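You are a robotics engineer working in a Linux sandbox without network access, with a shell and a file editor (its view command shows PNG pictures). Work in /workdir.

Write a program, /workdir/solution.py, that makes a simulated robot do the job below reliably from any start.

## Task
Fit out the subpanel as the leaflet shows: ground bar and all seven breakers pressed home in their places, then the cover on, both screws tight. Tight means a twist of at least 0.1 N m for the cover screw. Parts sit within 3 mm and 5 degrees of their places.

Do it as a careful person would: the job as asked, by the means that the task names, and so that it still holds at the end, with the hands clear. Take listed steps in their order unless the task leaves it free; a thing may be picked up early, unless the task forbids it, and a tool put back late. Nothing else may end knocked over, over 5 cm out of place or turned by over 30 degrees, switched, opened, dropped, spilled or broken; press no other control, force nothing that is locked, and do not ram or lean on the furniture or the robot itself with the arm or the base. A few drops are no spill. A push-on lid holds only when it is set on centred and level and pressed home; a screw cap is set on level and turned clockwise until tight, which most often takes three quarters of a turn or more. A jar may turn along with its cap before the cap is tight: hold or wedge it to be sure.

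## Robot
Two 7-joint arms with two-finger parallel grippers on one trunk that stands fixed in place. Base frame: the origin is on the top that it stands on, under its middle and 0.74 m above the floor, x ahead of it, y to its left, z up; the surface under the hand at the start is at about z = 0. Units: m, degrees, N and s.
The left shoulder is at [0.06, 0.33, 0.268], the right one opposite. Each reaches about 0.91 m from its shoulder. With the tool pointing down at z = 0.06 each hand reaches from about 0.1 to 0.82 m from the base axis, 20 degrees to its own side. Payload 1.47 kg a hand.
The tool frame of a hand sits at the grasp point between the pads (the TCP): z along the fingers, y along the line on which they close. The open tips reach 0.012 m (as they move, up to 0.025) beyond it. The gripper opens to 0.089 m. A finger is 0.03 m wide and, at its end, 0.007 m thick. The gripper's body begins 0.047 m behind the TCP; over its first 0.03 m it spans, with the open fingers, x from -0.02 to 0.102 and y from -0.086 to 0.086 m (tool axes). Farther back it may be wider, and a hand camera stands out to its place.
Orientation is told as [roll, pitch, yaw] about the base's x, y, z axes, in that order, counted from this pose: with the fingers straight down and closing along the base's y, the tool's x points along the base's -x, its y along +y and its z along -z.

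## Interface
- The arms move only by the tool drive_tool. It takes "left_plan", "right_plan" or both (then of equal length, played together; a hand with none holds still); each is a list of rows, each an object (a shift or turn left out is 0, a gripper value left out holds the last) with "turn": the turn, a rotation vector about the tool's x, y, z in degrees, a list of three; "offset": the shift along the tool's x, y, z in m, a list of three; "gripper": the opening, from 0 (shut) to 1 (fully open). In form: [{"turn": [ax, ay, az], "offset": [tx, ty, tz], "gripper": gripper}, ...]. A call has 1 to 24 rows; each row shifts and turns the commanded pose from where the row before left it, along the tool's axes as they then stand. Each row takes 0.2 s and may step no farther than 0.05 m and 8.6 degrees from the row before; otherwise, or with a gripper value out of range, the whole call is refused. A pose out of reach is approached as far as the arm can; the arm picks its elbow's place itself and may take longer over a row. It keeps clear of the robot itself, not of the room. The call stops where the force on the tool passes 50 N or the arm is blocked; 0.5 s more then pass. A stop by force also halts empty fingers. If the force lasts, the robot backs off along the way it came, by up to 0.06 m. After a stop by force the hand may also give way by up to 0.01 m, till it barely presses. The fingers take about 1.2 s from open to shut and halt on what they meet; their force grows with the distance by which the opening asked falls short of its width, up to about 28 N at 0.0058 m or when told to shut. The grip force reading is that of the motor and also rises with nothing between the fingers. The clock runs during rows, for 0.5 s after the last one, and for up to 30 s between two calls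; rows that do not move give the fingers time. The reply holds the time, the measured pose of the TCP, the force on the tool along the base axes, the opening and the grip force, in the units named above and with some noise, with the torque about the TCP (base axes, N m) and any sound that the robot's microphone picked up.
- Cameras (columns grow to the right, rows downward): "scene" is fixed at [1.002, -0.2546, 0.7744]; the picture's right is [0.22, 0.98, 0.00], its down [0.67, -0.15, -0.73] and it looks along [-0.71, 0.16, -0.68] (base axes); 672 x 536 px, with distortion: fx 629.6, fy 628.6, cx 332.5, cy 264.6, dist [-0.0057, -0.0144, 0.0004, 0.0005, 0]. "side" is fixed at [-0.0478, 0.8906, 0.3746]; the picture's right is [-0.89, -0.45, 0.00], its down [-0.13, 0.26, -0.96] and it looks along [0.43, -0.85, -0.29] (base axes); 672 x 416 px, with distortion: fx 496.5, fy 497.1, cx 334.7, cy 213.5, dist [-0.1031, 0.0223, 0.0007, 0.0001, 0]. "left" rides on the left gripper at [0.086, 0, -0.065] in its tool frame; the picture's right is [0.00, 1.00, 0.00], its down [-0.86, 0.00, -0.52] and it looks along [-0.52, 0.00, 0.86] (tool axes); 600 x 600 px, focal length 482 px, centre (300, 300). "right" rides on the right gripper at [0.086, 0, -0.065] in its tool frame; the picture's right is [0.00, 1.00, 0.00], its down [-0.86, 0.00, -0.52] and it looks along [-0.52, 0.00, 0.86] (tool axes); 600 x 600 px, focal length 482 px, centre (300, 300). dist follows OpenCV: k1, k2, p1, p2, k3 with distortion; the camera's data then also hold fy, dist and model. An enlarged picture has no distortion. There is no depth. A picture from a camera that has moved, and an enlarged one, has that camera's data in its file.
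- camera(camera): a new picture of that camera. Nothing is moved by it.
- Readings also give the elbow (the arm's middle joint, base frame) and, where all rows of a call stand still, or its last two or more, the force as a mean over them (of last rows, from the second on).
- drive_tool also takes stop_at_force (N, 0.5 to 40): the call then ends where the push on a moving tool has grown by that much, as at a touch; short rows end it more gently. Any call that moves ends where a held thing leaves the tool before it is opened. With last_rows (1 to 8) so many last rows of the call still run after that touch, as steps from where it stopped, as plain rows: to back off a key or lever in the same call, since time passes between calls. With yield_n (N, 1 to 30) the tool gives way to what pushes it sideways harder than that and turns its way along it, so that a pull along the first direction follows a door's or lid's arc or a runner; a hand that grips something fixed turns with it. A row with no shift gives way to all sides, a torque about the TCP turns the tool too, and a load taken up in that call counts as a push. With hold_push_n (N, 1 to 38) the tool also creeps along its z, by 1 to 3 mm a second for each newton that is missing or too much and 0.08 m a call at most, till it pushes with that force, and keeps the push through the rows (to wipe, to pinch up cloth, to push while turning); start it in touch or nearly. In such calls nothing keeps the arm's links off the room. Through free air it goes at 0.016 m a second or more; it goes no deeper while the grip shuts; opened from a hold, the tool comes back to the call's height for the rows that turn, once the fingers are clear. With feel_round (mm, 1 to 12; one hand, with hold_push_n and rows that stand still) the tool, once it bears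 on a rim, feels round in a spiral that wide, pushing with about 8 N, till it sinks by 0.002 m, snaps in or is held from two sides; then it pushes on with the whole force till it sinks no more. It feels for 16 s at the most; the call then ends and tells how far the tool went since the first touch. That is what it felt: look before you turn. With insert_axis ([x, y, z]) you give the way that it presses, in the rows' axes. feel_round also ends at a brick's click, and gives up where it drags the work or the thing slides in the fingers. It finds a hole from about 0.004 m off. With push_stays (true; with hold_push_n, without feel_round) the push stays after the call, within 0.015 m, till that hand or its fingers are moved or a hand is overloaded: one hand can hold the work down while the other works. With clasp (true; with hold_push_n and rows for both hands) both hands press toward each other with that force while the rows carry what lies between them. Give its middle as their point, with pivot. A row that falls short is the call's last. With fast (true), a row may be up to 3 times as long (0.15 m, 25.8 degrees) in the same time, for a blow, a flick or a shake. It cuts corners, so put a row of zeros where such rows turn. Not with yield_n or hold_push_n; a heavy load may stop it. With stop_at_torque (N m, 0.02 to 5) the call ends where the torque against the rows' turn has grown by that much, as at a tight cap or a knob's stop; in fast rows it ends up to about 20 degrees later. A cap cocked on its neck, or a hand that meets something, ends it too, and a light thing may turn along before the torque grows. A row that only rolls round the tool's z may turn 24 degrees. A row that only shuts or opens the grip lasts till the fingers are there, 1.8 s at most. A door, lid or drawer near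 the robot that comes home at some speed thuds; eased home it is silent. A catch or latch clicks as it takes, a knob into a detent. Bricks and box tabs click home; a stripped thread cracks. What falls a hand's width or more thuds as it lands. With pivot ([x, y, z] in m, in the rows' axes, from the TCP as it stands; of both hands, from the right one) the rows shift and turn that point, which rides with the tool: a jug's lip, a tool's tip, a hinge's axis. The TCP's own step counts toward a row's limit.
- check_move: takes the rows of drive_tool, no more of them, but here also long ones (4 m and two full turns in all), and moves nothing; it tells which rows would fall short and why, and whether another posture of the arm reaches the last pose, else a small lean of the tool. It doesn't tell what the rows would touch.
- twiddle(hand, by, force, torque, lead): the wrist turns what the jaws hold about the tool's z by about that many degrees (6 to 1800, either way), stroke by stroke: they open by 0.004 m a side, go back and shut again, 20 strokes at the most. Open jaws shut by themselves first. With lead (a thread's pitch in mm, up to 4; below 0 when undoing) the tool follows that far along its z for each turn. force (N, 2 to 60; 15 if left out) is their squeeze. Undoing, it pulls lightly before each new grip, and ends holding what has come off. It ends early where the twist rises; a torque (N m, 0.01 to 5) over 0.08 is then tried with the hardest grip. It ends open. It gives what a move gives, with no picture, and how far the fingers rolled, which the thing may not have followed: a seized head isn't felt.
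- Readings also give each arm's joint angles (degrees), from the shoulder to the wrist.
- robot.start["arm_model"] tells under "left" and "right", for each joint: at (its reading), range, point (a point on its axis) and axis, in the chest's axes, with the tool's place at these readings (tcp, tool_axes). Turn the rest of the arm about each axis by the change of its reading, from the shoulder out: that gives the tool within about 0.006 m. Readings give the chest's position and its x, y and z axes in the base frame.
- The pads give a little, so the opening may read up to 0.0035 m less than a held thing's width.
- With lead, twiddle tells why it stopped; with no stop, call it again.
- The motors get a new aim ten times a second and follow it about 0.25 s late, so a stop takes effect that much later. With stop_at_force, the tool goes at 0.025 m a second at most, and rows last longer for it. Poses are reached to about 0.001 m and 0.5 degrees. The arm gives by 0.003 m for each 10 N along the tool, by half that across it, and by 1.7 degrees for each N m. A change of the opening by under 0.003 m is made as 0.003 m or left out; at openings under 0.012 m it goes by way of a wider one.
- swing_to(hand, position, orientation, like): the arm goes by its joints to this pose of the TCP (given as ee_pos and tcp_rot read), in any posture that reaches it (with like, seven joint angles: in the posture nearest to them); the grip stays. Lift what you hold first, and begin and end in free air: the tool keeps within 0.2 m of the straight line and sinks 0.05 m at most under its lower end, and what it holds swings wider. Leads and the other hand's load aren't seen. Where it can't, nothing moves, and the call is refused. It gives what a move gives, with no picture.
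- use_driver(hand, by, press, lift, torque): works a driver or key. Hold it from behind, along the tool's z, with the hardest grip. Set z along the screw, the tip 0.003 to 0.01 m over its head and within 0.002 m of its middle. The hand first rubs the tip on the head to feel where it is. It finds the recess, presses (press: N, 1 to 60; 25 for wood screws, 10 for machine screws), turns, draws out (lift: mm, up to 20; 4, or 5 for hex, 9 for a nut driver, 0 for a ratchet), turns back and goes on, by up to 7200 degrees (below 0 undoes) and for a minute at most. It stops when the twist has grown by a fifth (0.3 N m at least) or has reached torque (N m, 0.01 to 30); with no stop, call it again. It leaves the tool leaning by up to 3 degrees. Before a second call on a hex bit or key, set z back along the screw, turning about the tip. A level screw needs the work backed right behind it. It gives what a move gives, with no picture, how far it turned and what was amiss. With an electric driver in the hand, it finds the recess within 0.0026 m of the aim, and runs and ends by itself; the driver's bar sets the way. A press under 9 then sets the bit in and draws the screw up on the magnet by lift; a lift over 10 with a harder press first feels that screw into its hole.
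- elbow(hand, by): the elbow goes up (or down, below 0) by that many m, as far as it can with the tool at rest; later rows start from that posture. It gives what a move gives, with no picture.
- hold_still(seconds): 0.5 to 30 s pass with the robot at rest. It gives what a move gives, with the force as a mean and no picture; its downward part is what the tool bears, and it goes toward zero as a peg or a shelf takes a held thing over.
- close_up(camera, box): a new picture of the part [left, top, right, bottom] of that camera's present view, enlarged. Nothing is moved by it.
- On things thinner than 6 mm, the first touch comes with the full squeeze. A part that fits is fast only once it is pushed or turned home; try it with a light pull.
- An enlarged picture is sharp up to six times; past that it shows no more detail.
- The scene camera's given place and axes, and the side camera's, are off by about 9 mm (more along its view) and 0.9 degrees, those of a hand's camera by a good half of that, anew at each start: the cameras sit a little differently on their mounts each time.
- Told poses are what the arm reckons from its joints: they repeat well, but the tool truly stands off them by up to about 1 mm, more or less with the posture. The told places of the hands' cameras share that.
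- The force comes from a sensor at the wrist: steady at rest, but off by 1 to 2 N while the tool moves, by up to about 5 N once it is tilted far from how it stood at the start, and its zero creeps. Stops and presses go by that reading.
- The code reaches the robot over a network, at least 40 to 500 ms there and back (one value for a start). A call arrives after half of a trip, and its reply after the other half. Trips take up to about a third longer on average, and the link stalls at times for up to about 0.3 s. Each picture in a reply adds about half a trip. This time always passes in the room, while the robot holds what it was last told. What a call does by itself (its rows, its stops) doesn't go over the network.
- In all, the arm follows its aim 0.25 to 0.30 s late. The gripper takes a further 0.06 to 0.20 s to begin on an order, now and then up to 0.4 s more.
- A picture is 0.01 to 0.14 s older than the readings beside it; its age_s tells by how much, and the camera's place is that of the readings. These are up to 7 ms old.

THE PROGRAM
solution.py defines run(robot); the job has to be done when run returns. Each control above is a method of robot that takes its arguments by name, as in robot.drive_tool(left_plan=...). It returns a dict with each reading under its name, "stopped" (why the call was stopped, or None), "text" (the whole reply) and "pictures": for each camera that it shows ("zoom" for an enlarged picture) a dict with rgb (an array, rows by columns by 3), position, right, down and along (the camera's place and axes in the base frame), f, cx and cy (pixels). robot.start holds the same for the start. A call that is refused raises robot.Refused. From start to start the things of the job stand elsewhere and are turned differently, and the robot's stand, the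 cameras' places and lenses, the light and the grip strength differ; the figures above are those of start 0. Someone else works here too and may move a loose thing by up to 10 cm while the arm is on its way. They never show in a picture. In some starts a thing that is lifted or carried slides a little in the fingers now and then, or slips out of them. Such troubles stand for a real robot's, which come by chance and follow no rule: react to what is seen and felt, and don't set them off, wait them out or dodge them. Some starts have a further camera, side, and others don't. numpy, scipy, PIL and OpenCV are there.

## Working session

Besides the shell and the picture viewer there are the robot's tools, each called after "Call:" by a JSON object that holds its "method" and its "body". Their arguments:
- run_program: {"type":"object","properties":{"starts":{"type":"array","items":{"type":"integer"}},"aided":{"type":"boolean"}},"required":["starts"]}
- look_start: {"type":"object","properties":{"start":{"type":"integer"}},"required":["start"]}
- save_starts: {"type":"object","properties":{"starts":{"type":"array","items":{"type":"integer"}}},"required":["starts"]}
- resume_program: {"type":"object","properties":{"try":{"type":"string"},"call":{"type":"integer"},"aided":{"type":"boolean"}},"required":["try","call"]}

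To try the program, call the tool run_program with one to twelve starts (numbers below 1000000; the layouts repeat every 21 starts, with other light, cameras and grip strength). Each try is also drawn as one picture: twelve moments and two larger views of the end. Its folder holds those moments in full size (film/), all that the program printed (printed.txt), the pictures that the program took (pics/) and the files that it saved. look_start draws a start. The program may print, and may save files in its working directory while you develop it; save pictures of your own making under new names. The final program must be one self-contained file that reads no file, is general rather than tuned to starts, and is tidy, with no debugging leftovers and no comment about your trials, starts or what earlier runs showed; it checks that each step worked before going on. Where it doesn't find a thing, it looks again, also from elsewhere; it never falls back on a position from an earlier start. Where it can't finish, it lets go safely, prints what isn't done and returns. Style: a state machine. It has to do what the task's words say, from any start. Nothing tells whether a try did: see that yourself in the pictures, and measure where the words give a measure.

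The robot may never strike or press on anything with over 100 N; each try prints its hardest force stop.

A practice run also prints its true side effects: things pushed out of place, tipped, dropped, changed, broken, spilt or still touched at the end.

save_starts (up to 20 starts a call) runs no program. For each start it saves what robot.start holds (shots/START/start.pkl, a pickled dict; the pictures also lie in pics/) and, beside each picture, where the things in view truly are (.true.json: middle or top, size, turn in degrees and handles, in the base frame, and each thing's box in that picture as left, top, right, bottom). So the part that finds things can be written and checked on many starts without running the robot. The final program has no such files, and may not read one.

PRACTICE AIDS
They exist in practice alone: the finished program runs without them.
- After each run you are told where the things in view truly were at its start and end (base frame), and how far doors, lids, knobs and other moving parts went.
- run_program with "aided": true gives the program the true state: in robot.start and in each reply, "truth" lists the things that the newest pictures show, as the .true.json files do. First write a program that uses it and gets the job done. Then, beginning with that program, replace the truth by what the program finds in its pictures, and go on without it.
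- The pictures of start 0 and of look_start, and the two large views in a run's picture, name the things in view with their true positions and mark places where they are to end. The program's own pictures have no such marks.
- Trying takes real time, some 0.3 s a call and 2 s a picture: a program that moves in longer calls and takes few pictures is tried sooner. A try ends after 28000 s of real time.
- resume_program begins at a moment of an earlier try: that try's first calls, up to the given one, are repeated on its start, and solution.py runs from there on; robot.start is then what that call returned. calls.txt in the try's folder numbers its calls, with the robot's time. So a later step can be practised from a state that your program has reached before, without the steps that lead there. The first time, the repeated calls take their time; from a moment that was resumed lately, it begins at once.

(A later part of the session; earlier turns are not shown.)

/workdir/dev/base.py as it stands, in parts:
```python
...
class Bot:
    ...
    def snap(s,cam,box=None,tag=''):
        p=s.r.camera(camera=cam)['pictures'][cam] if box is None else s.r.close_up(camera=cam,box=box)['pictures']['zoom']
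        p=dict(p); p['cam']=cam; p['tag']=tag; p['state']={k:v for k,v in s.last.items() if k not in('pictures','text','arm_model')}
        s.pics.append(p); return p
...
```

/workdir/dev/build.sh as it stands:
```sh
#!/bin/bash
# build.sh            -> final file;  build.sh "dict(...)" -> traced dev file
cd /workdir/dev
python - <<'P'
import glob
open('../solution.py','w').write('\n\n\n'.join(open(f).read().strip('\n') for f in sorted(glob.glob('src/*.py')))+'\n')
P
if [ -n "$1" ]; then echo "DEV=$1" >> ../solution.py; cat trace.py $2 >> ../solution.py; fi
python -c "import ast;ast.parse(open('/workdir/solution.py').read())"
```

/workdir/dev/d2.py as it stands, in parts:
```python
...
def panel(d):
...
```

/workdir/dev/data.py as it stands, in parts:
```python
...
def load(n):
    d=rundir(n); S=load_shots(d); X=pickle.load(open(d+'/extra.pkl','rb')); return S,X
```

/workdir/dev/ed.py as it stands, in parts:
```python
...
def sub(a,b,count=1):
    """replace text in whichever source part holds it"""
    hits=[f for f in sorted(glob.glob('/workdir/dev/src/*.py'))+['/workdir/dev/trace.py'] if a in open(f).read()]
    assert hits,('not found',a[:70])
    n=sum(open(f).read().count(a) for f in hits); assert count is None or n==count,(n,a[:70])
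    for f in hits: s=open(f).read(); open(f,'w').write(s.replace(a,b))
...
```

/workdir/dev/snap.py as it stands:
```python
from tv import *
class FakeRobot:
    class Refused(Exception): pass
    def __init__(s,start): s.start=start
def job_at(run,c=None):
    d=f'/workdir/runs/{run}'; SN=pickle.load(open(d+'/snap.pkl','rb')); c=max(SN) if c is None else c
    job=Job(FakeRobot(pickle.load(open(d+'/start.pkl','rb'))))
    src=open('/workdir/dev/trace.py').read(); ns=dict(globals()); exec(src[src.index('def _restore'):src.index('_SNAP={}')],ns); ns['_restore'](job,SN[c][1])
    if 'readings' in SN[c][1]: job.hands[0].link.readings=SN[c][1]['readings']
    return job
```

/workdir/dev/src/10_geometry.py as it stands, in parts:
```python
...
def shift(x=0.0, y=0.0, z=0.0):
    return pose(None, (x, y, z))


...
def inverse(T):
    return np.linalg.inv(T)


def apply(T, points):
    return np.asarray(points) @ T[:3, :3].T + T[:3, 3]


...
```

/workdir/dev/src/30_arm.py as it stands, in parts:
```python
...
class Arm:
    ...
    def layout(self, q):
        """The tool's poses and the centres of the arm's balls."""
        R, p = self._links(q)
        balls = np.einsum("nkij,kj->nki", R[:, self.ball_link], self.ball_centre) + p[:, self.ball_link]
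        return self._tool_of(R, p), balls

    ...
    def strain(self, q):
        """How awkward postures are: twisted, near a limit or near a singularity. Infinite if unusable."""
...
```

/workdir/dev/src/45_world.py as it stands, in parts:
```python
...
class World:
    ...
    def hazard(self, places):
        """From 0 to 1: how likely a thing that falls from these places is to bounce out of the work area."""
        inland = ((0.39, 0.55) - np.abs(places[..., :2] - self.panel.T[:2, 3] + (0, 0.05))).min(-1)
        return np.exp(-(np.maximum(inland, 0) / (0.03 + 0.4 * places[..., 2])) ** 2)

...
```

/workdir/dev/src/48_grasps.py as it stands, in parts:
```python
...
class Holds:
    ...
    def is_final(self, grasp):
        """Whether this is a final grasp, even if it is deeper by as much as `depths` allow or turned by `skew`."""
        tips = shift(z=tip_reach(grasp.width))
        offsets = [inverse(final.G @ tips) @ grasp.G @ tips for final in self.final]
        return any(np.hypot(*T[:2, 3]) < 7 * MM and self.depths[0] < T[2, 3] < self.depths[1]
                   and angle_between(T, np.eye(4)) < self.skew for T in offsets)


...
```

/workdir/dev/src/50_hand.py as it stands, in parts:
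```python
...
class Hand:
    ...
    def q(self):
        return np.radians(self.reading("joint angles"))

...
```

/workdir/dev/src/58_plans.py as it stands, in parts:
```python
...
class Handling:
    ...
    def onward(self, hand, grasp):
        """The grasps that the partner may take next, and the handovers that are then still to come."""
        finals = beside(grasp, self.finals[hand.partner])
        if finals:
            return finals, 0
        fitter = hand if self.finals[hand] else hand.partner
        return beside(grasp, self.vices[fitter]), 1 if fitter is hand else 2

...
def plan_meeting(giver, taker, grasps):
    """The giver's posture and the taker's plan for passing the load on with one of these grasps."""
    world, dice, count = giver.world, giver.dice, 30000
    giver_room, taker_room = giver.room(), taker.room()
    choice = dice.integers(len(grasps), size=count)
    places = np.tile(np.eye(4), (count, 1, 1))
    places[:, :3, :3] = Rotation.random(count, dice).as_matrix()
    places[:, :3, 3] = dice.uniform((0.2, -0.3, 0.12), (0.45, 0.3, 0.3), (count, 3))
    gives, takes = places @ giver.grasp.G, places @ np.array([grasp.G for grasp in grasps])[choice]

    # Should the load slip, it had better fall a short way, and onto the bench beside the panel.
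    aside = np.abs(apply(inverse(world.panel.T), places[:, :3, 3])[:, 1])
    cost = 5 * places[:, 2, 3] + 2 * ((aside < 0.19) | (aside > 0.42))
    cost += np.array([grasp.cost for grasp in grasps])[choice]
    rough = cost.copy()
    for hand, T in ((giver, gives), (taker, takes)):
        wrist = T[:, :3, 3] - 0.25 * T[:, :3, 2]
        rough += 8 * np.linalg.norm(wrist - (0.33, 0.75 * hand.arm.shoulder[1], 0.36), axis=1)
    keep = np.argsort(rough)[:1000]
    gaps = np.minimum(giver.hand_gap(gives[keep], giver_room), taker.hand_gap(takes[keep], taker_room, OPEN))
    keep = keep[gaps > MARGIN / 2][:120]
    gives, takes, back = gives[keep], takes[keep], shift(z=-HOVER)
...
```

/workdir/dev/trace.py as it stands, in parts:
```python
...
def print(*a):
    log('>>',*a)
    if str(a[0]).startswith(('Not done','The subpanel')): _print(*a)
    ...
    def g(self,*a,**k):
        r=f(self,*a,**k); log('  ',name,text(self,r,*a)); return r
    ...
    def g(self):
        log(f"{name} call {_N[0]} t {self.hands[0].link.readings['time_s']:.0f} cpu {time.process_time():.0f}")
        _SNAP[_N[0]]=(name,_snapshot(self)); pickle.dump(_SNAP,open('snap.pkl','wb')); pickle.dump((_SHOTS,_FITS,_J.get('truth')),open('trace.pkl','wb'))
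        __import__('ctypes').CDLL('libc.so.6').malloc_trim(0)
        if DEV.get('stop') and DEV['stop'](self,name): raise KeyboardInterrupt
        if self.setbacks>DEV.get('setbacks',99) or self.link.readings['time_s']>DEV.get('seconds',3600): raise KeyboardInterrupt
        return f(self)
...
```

Call:
{"method": "run_program", "body": {"starts": [0], "aided": true}}

```text
start 0: the program ran to its end; ended at 40 s after 28 calls; force stops 0; side effects: none; picture: runs/048_start0/film.png
truly, at the start (base frame, m): steel cover middle [0.38, -0.362, 0.011], turned -92.0 degrees; red double breaker middle [0.446, 0.112, 0.027], turned -174.0 degrees; yellow breaker middle [0.346, 0.17, 0.013], turned -94.0 degrees; yellow breaker middle [0.121, 0.165, 0.013], turned 101.0 degrees; blue breaker middle [0.097, -0.103, 0.013], turned 48.0 degrees; green breaker middle [0.222, 0.183, 0.013], turned -159.0 degrees; yellow breaker middle [0.221, 0.288, 0.035], turned -74.0 degrees; blue breaker middle [0.213, 0.381, 0.013], turned -139.0 degrees; ground bar middle [0.342, 0.304, 0.006], turned 69.0 degrees; cover screw middle [0.475, 0.036, 0.004], turned -5.0 degrees; cover screw middle [0.261, 0.107, 0.004], turned 39.0 degrees; subpanel leaflet middle [0.6, -0.035, 0.133], turned -91.0 degrees; subpanel screwdriver middle [0.215, -0.126, 0.015], turned -76.0 degrees; screw block middle [0.208, 0.068, 0.007], turned -90.0 degrees
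truly, at the end (base frame, m): steel cover middle [0.38, -0.362, 0.011], turned -92.0 degrees; red double breaker middle [0.446, 0.112, 0.027], turned -174.0 degrees; yellow breaker middle [0.346, 0.17, 0.013], turned -94.0 degrees; yellow breaker middle [0.121, 0.165, 0.013], turned 101.0 degrees; blue breaker middle [0.097, -0.103, 0.013], turned 48.0 degrees; green breaker middle [0.222, 0.183, 0.013], turned -159.0 degrees; yellow breaker middle [0.221, 0.288, 0.035], turned -74.0 degrees; blue breaker middle [0.213, 0.381, 0.013], turned -139.0 degrees; ground bar middle [0.342, 0.304, 0.006], turned 69.0 degrees; cover screw middle [0.475, 0.036, 0.004], turned -5.0 degrees; cover screw middle [0.261, 0.107, 0.004], turned 39.0 degrees; subpanel leaflet middle [0.6, -0.035, 0.133], turned -91.0 degrees; subpanel screwdriver middle [0.215, -0.126, 0.015], turned -76.0 degrees; screw block middle [0.208, 0.068, 0.007], turned -90.0 degrees
0 5 1.5 0.03
0 5 1.0 0.03
0 10 1.0 0.061
0 10 1.0 0.061
0 20 1.4 0.121
0 20 1.4 0.121
0 40 1.7 0.238
0 40 1.7 0.237
0 80 2.3 0.445
0 80 2.5 0.444
6 5 0.9 0.001
6 5 1.0 0.0
6 10 1.0 0.0
6 10 1.1 0.001
6 20 1.3 0.0
6 20 1.2 0.0
6 40 1.6 0.0
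6 40 1.7 0.0
6 80 2.4 0.0
6 80 2.4 0.001
3 5 1.0 0.043
3 5 1.0 0.043
3 10 1.0 0.086
3 10 1.1 0.086
3 20 1.3 0.17
3 20 1.4 0.17
3 40 1.6 0.335
3 40 1.6 0.336
```

```bash
cd /workdir/dev; cat > a9.py <<'E'
from snap import *
import glob,time
rows=[]
for run in sys.argv[1:]:
    SN=pickle.load(open(f'/workdir/runs/{run}/snap.pkl','rb'))
    cs=[c for c in sorted(SN) if SN[c][0]=='regrip' and any(h[1] for h in SN[c][1]['hands'])]
    for c in cs[::3]:
        job=job_at(run,c); g=job.holder
        if g in job.fitters and job.handling.holds.is_final(g.grasp): continue
        grasps,_=job.handling.onward(g,g.grasp)
        if not grasps: continue
        g.dice=np.random.default_rng(c)
        try: q,plan=plan_meeting(g,g.partner,grasps)
        except Setback: print(run,c,'NONE'); continue
        P=(g.arm.layout(q[None])[0][0]@inverse(g.grasp.G)@shift(*g.load.shape.middle))[:3,3]; rel=P-job.world.panel.T[:3,3]
        rows.append((rel[0],rel[1],P[2],g.arm.strain(q[None])[0],g.partner.arm.strain(plan.posture[None])[0],plan.grasp.cost))
        print(run,c,g.load.kind,g.name,(np.array(rows[-1][:3])*1000).round(),np.round(rows[-1][3:],1))
R=np.array(rows); print('mean |aside|',np.abs(R[:,1]).mean().round(3),'z',R[:,2].mean().round(3),'strain',R[:,3:].mean(0).round(2),R[:,3:].max(0).round(2))
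E
time python a9.py 047_start141 047_start126 047_start145 046_start128 046_start143
```

```text
047_start141 51 bar left [-112. -405.  149.] [0.2 0.1 1. ]
047_start141 114 red left [  83. -306.  199.] [0.2 0.4 0. ]
047_start141 166 yellow left [-150. -233.  147.] [0.1 0.3 0. ]
047_start141 219 yellow left [ -84. -293.  133.] [0.3 0.2 0. ]
047_start141 338 blue right [ -36. -322.  262.] [0.6 0.3 0.2]
047_start126 58 bar right [-99. 236. 170.] [0.5 0.1 0.2]
047_start126 218 yellow left [ 18. 258. 210.] [0.  0.4 0. ]
047_start126 278 blue left [  8. 216. 187.] [0.1 0.4 0.2]
047_start126 413 blue left [ 88. 234. 173.] [0.2 0.6 0.2]
047_start126 680 screw left [ 16. 194. 175.] [0.5 0.6 0.2]
047_start126 1019 driver right [  14. -106.  191.] [0.  0.3 0.4]
047_start145 65 bar left [   8. -234.  207.] [0.2 0.1 0.2]
047_start145 266 blue left [ -54. -219.  196.] [0.3 0.1 0.2]
047_start145 325 green right [  28. -158.  244.] [0.5 0.7 0.3]
046_start128 40 bar left [  57. -362.  243.] [0.1 0.2 0.5]
046_start128 111 red left [ -27. -383.  215.] [0.7 0.7 0.3]
046_start128 162 yellow left [ -91. -338.  105.] [0.4 0.2 0. ]
046_start128 213 yellow left [  25. -367.  140.] [0.3 0.2 0. ]
046_start128 269 blue left [   9. -390.  146.] [0.3 0.1 0. ]
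046_start128 325 green left [ -43. -378.  167.] [0.3 0.2 0. ]
046_start128 378 yellow left [ -70. -176.  145.] [0.1 0.7 0. ]
046_start128 607 screw right [  47. -297.  208.] [0.9 0.3 0.5]
046_start128 677 screw right [  75. -373.  284.] [0.5 0.6 0.2]
046_start128 767 driver right [-117. -240.  187.] [0.  0.1 0.1]
046_start128 1058 driver right [ -10. -426.  272.] [0.6 0.5 7.1]
046_start143 58 bar left [  45. -346.  147.] [0.4 0.1 0.5]
046_start143 124 red left [-105. -309.  134.] [0.2 0.3 0. ]
046_start143 173 yellow left [ -86. -308.  186.] [0.2 0.1 0. ]
046_start143 227 yellow left [   3. -338.  124.] [0.2 0.2 0. ]
046_start143 276 blue left [   4. -209.  128.] [0.2 0.2 0. ]
046_start143 327 green left [ -83. -322.  129.] [0.3 0.2 0. ]
046_start143 495 yellow left [-134. -359.  198.] [0.  0.5 0. ]
046_start143 548 blue left [-115. -349.  229.] [0.2 0.2 0. ]
046_start143 764 screw right [ -53. -306.  289.] [0.4 0.4 0.2]
046_start143 846 driver right [  36. -305.  215.] [0.3 0.1 0.1]
046_start143 1133 driver right [  -1. -243.  226.] [1.  0.5 1.1]
mean |aside| 0.293 z 0.188 strain [0.31 0.32 0.38] [1.   0.73 7.09]
real	1m13.479s
user	1m10.275s
sys	0m3.302s
```

```bash
cd /workdir/dev; cat ed.py; python - <<'E'
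from ed import *
sub('''inland = ((0.39, 0.55) - np.abs(places[..., :2] - self.panel.T[:2, 3] + (0, 0.05))).min(-1)''','''inland = ((0.39, 0.49) - np.abs(places[..., :2] - self.panel.T[:2, 3] - (0, 0.01))).min(-1)''')
sub('''    cost = 5 * places[:, 2, 3] + 2 * ((aside < 0.19) | (aside > 0.42))
''','''    cost = 8 * places[:, 2, 3] + 2.5 * (aside < 0.19) + 3 * np.sqrt(world.hazard(places[:, :3, 3]))
''')
sub("giver.dice, 30000","giver.dice, 60000")
E
./build.sh; time python a9.py 047_start141 047_start126 047_start145 046_start128 046_start143
```

```text
import glob
def sub(a,b,count=1):
    """replace text in whichever source part holds it"""
    hits=[f for f in sorted(glob.glob('/workdir/dev/src/*.py'))+['/workdir/dev/trace.py'] if a in open(f).read()]
    assert hits,('not found',a[:70])
    n=sum(open(f).read().count(a) for f in hits); assert count is None or n==count,(n,a[:70])
    for f in hits: s=open(f).read(); open(f,'w').write(s.replace(a,b))
def block(start,end,new):
    """replace from start up to (not including) end"""
    hits=[f for f in sorted(glob.glob('/workdir/dev/src/*.py')) if start in open(f).read()]; assert len(hits)==1,(hits,start)
    s=open(hits[0]).read(); assert s.count(start)==1,start; i=s.index(start); j=s.index(end,i+len(start)) if end else len(s); open(hits[0],'w').write(s[:i]+new+s[j:])
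047_start141 51 bar left [  43. -194.  124.] [0.5 0.2 0.5]
047_start141 114 red left [   2. -232.  107.] [0.1 0.3 0.6]
047_start141 166 yellow left [  39. -169.  110.] [0.  0.7 0. ]
047_start141 219 yellow left [   8. -195.  122.] [0.5 0.3 0. ]
047_start141 338 blue right [  38. -185.  214.] [1.  0.3 0.2]
047_start126 58 bar right [-138.  199.  196.] [0.3 0.1 0.2]
047_start126 218 yellow left [ 36. 272. 146.] [0.1 0.4 0. ]
047_start126 278 blue left [ 83. 199. 156.] [0.3 0.2 0.2]
047_start126 413 blue left [-16. 235. 143.] [0.2 0.5 0.2]
047_start126 680 screw left [ 27. 235. 180.] [0.4 0.7 0.2]
047_start126 1019 driver right [ -30. -133.  182.] [0.2 0.3 0.4]
047_start145 65 bar left [ -45. -223.  152.] [0.4 0.1 0.2]
047_start145 266 blue left [ -73. -230.  149.] [0.1 0.2 0.2]
047_start145 325 green right [  39. -172.  207.] [0.9 0.5 0.3]
046_start128 40 bar left [ -12. -287.  151.] [0.5 0.1 0.5]
046_start128 111 red left [  47. -222.  229.] [0.4 0.6 0.3]
046_start128 162 yellow left [ -50. -179.  135.] [0.2 0.2 0. ]
046_start128 213 yellow left [  34. -279.  109.] [0.4 0.1 0. ]
046_start128 269 blue left [ -73. -221.  125.] [0.2 0.3 0. ]
046_start128 325 green left [  21. -188.  132.] [0.3 0.1 0. ]
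046_start128 378 yellow left [   6. -183.  153.] [0.2 0.3 0. ]
046_start128 607 screw right [  50. -198.  227.] [0.8 0.3 0.5]
046_start128 677 screw right [  26. -191.  205.] [1.  0.2 0.2]
046_start128 767 driver right [  72. -204.  184.] [0.2 0.2 0.1]
046_start128 1058 driver right [ -11. -204.  246.] [0.9 0.3 7.1]
046_start143 58 bar left [-114. -254.  169.] [0.2 0.3 0.5]
046_start143 124 red left [-149. -241.  136.] [0.2 0.6 0. ]
046_start143 173 yellow left [   0. -255.  130.] [0.2 0.3 0. ]
046_start143 227 yellow left [ -23. -256.  121.] [0.2 0.1 0. ]
046_start143 276 blue left [ -51. -311.  119.] [0.3 0.1 0. ]
046_start143 327 green left [  -2. -272.  106.] [0.3 0.1 0. ]
046_start143 495 yellow left [  58. -236.  111.] [0.3 0.6 0. ]
046_start143 548 blue left [  -5. -272.  115.] [0.3 0.3 0.3]
046_start143 764 screw right [ -12. -214.  238.] [1.1 0.2 0.2]
046_start143 846 driver right [ -24. -198.  219.] [0.6 0.1 0.1]
046_start143 1133 driver right [   4. -277.  225.] [0.8 0.5 1.1]
mean |aside| 0.223 z 0.16 strain [0.39 0.29 0.39] [1.05 0.7  7.09]
real	1m12.274s
user	1m12.917s
sys	0m2.985s
```

```bash
cd /workdir/dev; python - <<'E'
from ed import *
sub('''    aside = np.abs(apply(inverse(world.panel.T), places[:, :3, 3])[:, 1])
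    cost = 8 * places[:, 2, 3] + 2.5 * (aside < 0.19) + 3 * np.sqrt(world.hazard(places[:, :3, 3]))
''','''    middles = (places @ shift(*giver.load.shape.middle))[:, :3, 3]
    aside = np.abs(apply(inverse(world.panel.T), middles)[:, 1])
    cost = 7 * middles[:, 2] + 2.5 * (aside < 0.2) + 3 * np.sqrt(world.hazard(middles))
''')
E
./build.sh; time python a9.py 047_start141 047_start126 047_start140 046_start135 | tail -32; cat src/56_worker.py
```

```text
047_start141 51 bar left [ -31. -246.  120.] [0.2 0.3 1. ]
047_start141 114 red left [-116. -226.  184.] [0.1 0.4 0. ]
047_start141 166 yellow left [ -73. -223.  168.] [0.1 0.2 0.3]
047_start141 219 yellow left [ -87. -214.  125.] [0.3 0.5 0. ]
047_start141 338 blue right [  -2. -246.  247.] [0.7 0.2 0.2]
047_start126 58 bar right [-63. 203. 175.] [0.4 0.2 0.2]
047_start126 218 yellow left [ 36. 272. 146.] [0.1 0.4 0. ]
047_start126 278 blue left [ 22. 202. 147.] [0.2 0.3 0.2]
047_start126 413 blue left [-16. 235. 143.] [0.2 0.5 0.2]
047_start126 680 screw left [ 27. 235. 180.] [0.4 0.7 0.2]
047_start126 1019 driver right [-76. 205. 173.] [0.1 0.1 0.4]
047_start140 59 bar right [-60. 222. 138.] [0.6 0.1 0.2]
047_start140 278 blue left [-112.  200.  142.] [0.2 0.3 0.2]
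047_start140 599 screw left [ 71. 214. 160.] [0.4 0.9 0.2]
047_start140 670 screw left [ 84. 225. 173.] [0.4 0.8 0.2]
046_start135 41 bar left [  97. -297.  137.] [0.4 0.1 0.5]
046_start135 102 red left [-117. -250.  116.] [0.2 0.2 0. ]
046_start135 155 yellow left [ -22. -295.  105.] [0.3 0.3 0. ]
046_start135 205 yellow left [  47. -283.  106.] [0.2 0.4 0. ]
046_start135 258 blue left [ -63. -267.  108.] [0.5 0.1 0. ]
046_start135 312 green left [ -26. -287.   99.] [0.6 0.1 0. ]
046_start135 364 yellow left [ -15. -250.  173.] [0.3 0.  0. ]
046_start135 417 blue left [  -3. -259.  140.] [0.3 0.6 0.6]
046_start135 688 screw right [ -50. -206.  240.] [1.1 0.3 0.2]
046_start135 813 driver right [ -64. -237.  171.] [0.2 0.2 0.1]
mean |aside| 0.24 z 0.153 strain [0.35 0.34 0.19] [1.06 0.85 1.  ]
# ------------------------------------------------------------------------------------------------
# Handling things
# ------------------------------------------------------------------------------------------------

LEAST_SHARE = {"cover": 0.5, "bar": 0.65}       # of a thing's edges that a close view has to show
SLIDES = [np.eye(4), shift(z=5 * MM), shift(x=5 * MM), shift(x=-5 * MM), shift(z=-5 * MM), shift(z=10 * MM),
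          turn("y", 10), turn("y", -10)]
SLIPS = [shift(x * MM, 0, z * MM) @ turn("y", angle)
         for angle in (0, 5, -5, 11, -11, 18, -18, 27, -27) for x in (0, -6, 6) for z in (0, 5, -5, 10)]


class Worker(Mover):
    """A hand that closes in on things, holds them and lets them go."""

    def __init__(self, link, name):
        super().__init__(link, name)
        self.way_out = None     # the pose to which it draws back from close quarters
        self.holding_at = 0.0

    @property
    def held(self):
        """The pose of the load."""
        return self.tool @ inverse(self.grasp.G)

    @held.setter
    def held(self, T):
        self.grasp = self.grasp._replace(G=inverse(T) @ self.tool)

    def look_at(self, thing):
        """A picture of the thing, enlarged if the thing is small."""
        return self.look(thing.middle, 0.09) if thing.kind == "screw" else self.look()

    def reach(self, target, within, **options):
        """Move straight, and once more if the arm's friction has left it short. Gives the reason of a stop."""
        stopped = self.line(target, **options)
        if not stopped and distance(self.tool, target) > within:
            stopped = self.line(target, **options)
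        return stopped

    def move(self, target, within=3 * MM, **options):
        stopped = self.reach(target, within, **options)
        if stopped or distance(self.tool, target) > 5 * MM:
            raise Setback(f"the {self.name} hand was stopped: {stopped or 'it is out of reach'}")

    def adjust(self, target, within=0.4 * MM):
        """A small move that should touch nothing."""
        if distance(self.tool, target) > 0.035 or angle_between(self.tool, target) > 20:
            raise Setback(f"the {self.name} hand is too far from where it should be")
        self.move(target, within, stop_at_force=12.0)

    def steady(self, target, points, within):
        """The joints come to rest a little off. Move again until these points of the load are over their places."""
        points = apply(inverse(self.grasp.G), points)
        for _ in range(20):
            if np.abs(apply(self.tool, points) - apply(target, points))[:, :2].max() < within:
                break
            self.line(shift(*self.dice.normal(0, 0.2 * MM, 3)) @ target, stop_at_force=12.0)

    def feel(self, target, force=4.0, step=4 * MM):
        """Go gently towards the target until something is touched. Gives the way that is left."""
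        self.reach(target, 0.6 * MM, step=step, stop_at_force=force)
        return distance(self.tool, target)

    def close_in(self, start, target):
        """Go from the start of a straight approach to its end, and remember the way out."""
        self.way_out = self.tool
        self.adjust(start, 2 * MM)
        self.way_out = start
        if self.feel(target) > 2 * MM:
            raise Setback(f"something is in the way of the {self.name} hand")

    def back_out(self):
        way_out, self.way_out = self.way_out, None
        if way_out is not None:
            self.move(way_out)

    def close_on(self, thing, grasp):
        """Close with full force, but no farther: if the thing slips, the fingers should not catch it by a corner."""
        self.grip(grasp.width - grasp.slack - 3.5 * MM)
        if abs(self.opening - grasp.width) > grasp.slack:
            closed_to = self.opening
            self.grip(grasp.opening)
            raise Setback(f"the {self.name} hand has missed the {thing.name} and closed to {closed_to / MM:.0f} mm")
        self.load, self.grasp, self.holding_at = thing, grasp, self.opening

    def still_holds(self):
        return self.opening > max(self.holding_at - 4 * MM, 2 * MM)

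    def let_go(self):
        """Open and draw back. Gives the thing that was held."""
        thing, grasp = self.load, self.grasp
        thing.T = self.held
        self.load = self.grasp = None
        self.grip(grasp.opening)
        self.back_out()
        return thing

    def locate_load(self, shot):
        """The load's pose by a picture, or None. It is sought farther off only if it is not where it should be."""
        thing, shape = self.load, self.load.shape
        if not self.still_holds():
            raise Setback(f"the {thing.name} has left the {self.name} hand")
        if thing.kind == "screw":       # too little of it shows, unless this hand has it by the head
            return held_screw(shot, self.held) if shot.hand is self and 8 * MM < self.opening < 13 * MM else self.held
        pads, others = self.tool @ shift(z=tip_reach(self.opening) - 5 * MM), [self.world.panel.solid]
        thing.T, share = fit(shape, self.held, [shot], spread(1, 1, 1, 0.6, 1.5, 0.6), pads, NEAR, others)
        least = LEAST_SHARE.get(thing.kind, 0.6)
        vague = shot.hand is not self and thing.kind == "driver"    # from aside, its oval handle's distance is open
        searches = ((() if vague else SLIDES, 0.75, max(share + 0.12, 0.55)), (SLIPS, least, least + 0.03))
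        for slides, good_enough, needed in searches:
            for slide in slides if share < good_enough else ():
                start = pads @ slide @ inverse(pads) @ self.held
                T, found = fit(shape, start, [shot], spread(3, 1, 3, 1, 5, 0.6), pads, WIDE, others)
                if found > needed:
                    thing.T, share, needed = T, found, found + 0.03
        if share < least:
            return None
        thing.settle([shot], others)
        return thing.T

    def measure_grasp(self, viewer=None):
        """See how the load sits in the fingers. Gives the picture, its own or the viewer's, if that shows it."""
        self.load.T = self.held
        shot = (viewer or self).look_at(self.load)
        T = self.locate_load(shot)
        if T is None:
            return None
        self.held = T
        return shot

    def upright_at(self, axis, height, degrees=0.0):
        """The tool's pose that has the load on a frame's z axis, at this height and turned clockwise by so much."""
        yaw = heading((inverse(axis) @ self.held)[:3, 0])
        return axis @ shift(z=height) @ turn("z", yaw - degrees) @ self.grasp.G

    def spin(self, axis, height, degrees, step, **options):
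        """Turn the load about that axis, by `step` degrees a row. Gives the reason if the turn was stopped."""
        turns = np.linspace(0, degrees, int(abs(degrees) / step) + 2)[1:]
        try:
            return self.along([self.upright_at(axis, height, by) for by in turns], **options)
        finally:
            self.way_out = raised(self.tool, 0.06)

    def press(self, until):
        """Push along the tool, harder if need be, until that many snaps have been heard. Then ease off."""
        for force in (30.0, 38.0, 38.0):
            self.drive([{}] * 8, hold_push_n=force)
            if self.link.snaps >= until:
                break
        self.drive([{}] * 6, hold_push_n=2.0)


real	0m55.016s
user	0m54.892s
sys	0m2.433s
```

```bash
cd /workdir; dev/build.sh; python dev/lint.py | grep -v "unused local"; wc solution.py; grep -n -i "trial\|debug\|todo\|earlier\|\bruns\?\b\|layout [0-9]\|start [0-9]\|open(\|pickle\|truth\|imwrite\|\.save" solution.py; sed -n 1,60p solution.py; grep -n "print(" solution.py
```

```text
[]
2992 lines; longest 120
  2992  18527 151210 solution.py
2390:    def run(self):
2991:def run(robot):
2992:    Job(robot).run()
"""Fits out the subpanel as its leaflet shows: ground bar, seven breakers, cover and two tight screws.

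The hand cameras are first set against the panel. Then each part is found by its edges and colours,
picked up, passed between the hands until it is held the right way, felt into its seat and checked.
The screws are stood in their holes and tightened with the screwdriver, which is then put back.

The state machine is the class Job at the end of this file; everything before it serves it.
Lengths are in metres and angles in degrees, unless a name or a comment says otherwise.
"""

import contextlib
import functools
import itertools
from typing import NamedTuple

import cv2
import numpy as np
from scipy.sparse.csgraph import dijkstra
from scipy.spatial.transform import Rotation

MM = 1e-3


# ------------------------------------------------------------------------------------------------
# Poses and boxes. A pose is a 4 x 4 matrix, and a box a pair of corners [low, high].
# ------------------------------------------------------------------------------------------------

def pose(rotation=None, position=(0, 0, 0)):
    T = np.eye(4)
    if rotation is not None:
        T[:3, :3] = rotation
    T[:3, 3] = position
    return T


def shift(x=0.0, y=0.0, z=0.0):
    return pose(None, (x, y, z))


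def turn(axis, degrees):
    return pose(Rotation.from_euler(axis, degrees, degrees=True).as_matrix())


def nudge(step):
    """The pose of a small step: three shifts, then a rotation vector in radians."""
    return pose(Rotation.from_rotvec(step[3:]).as_matrix(), step[:3])


def inverse(T):
    return np.linalg.inv(T)


def apply(T, points):
    return np.asarray(points) @ T[:3, :3].T + T[:3, 3]


def raised(T, height):
    return shift(z=height) @ T


2398:                print(f"Setback: {setback}.")
2869:        print(f"Done: {step.goal}.")
2956:        print("The subpanel is fitted out.")
2984:            print(f"Not done: {step.goal}.")
```

```bash
cd /workdir; cp -r dev/src dev/src_bak_run049; cp solution.py dev/final_049.py; (nohup bash -c 'for i in $(seq 1 150); do echo $(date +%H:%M) $(free -m | sed -n 2p | awk "{print \$3,\$7}") $(ps -eo rss --sort=-rss | sed -n 2,9p); sleep 30; done' > /workdir/dev/mem.txt 2>&1 &)
```

```text
(no output)
```

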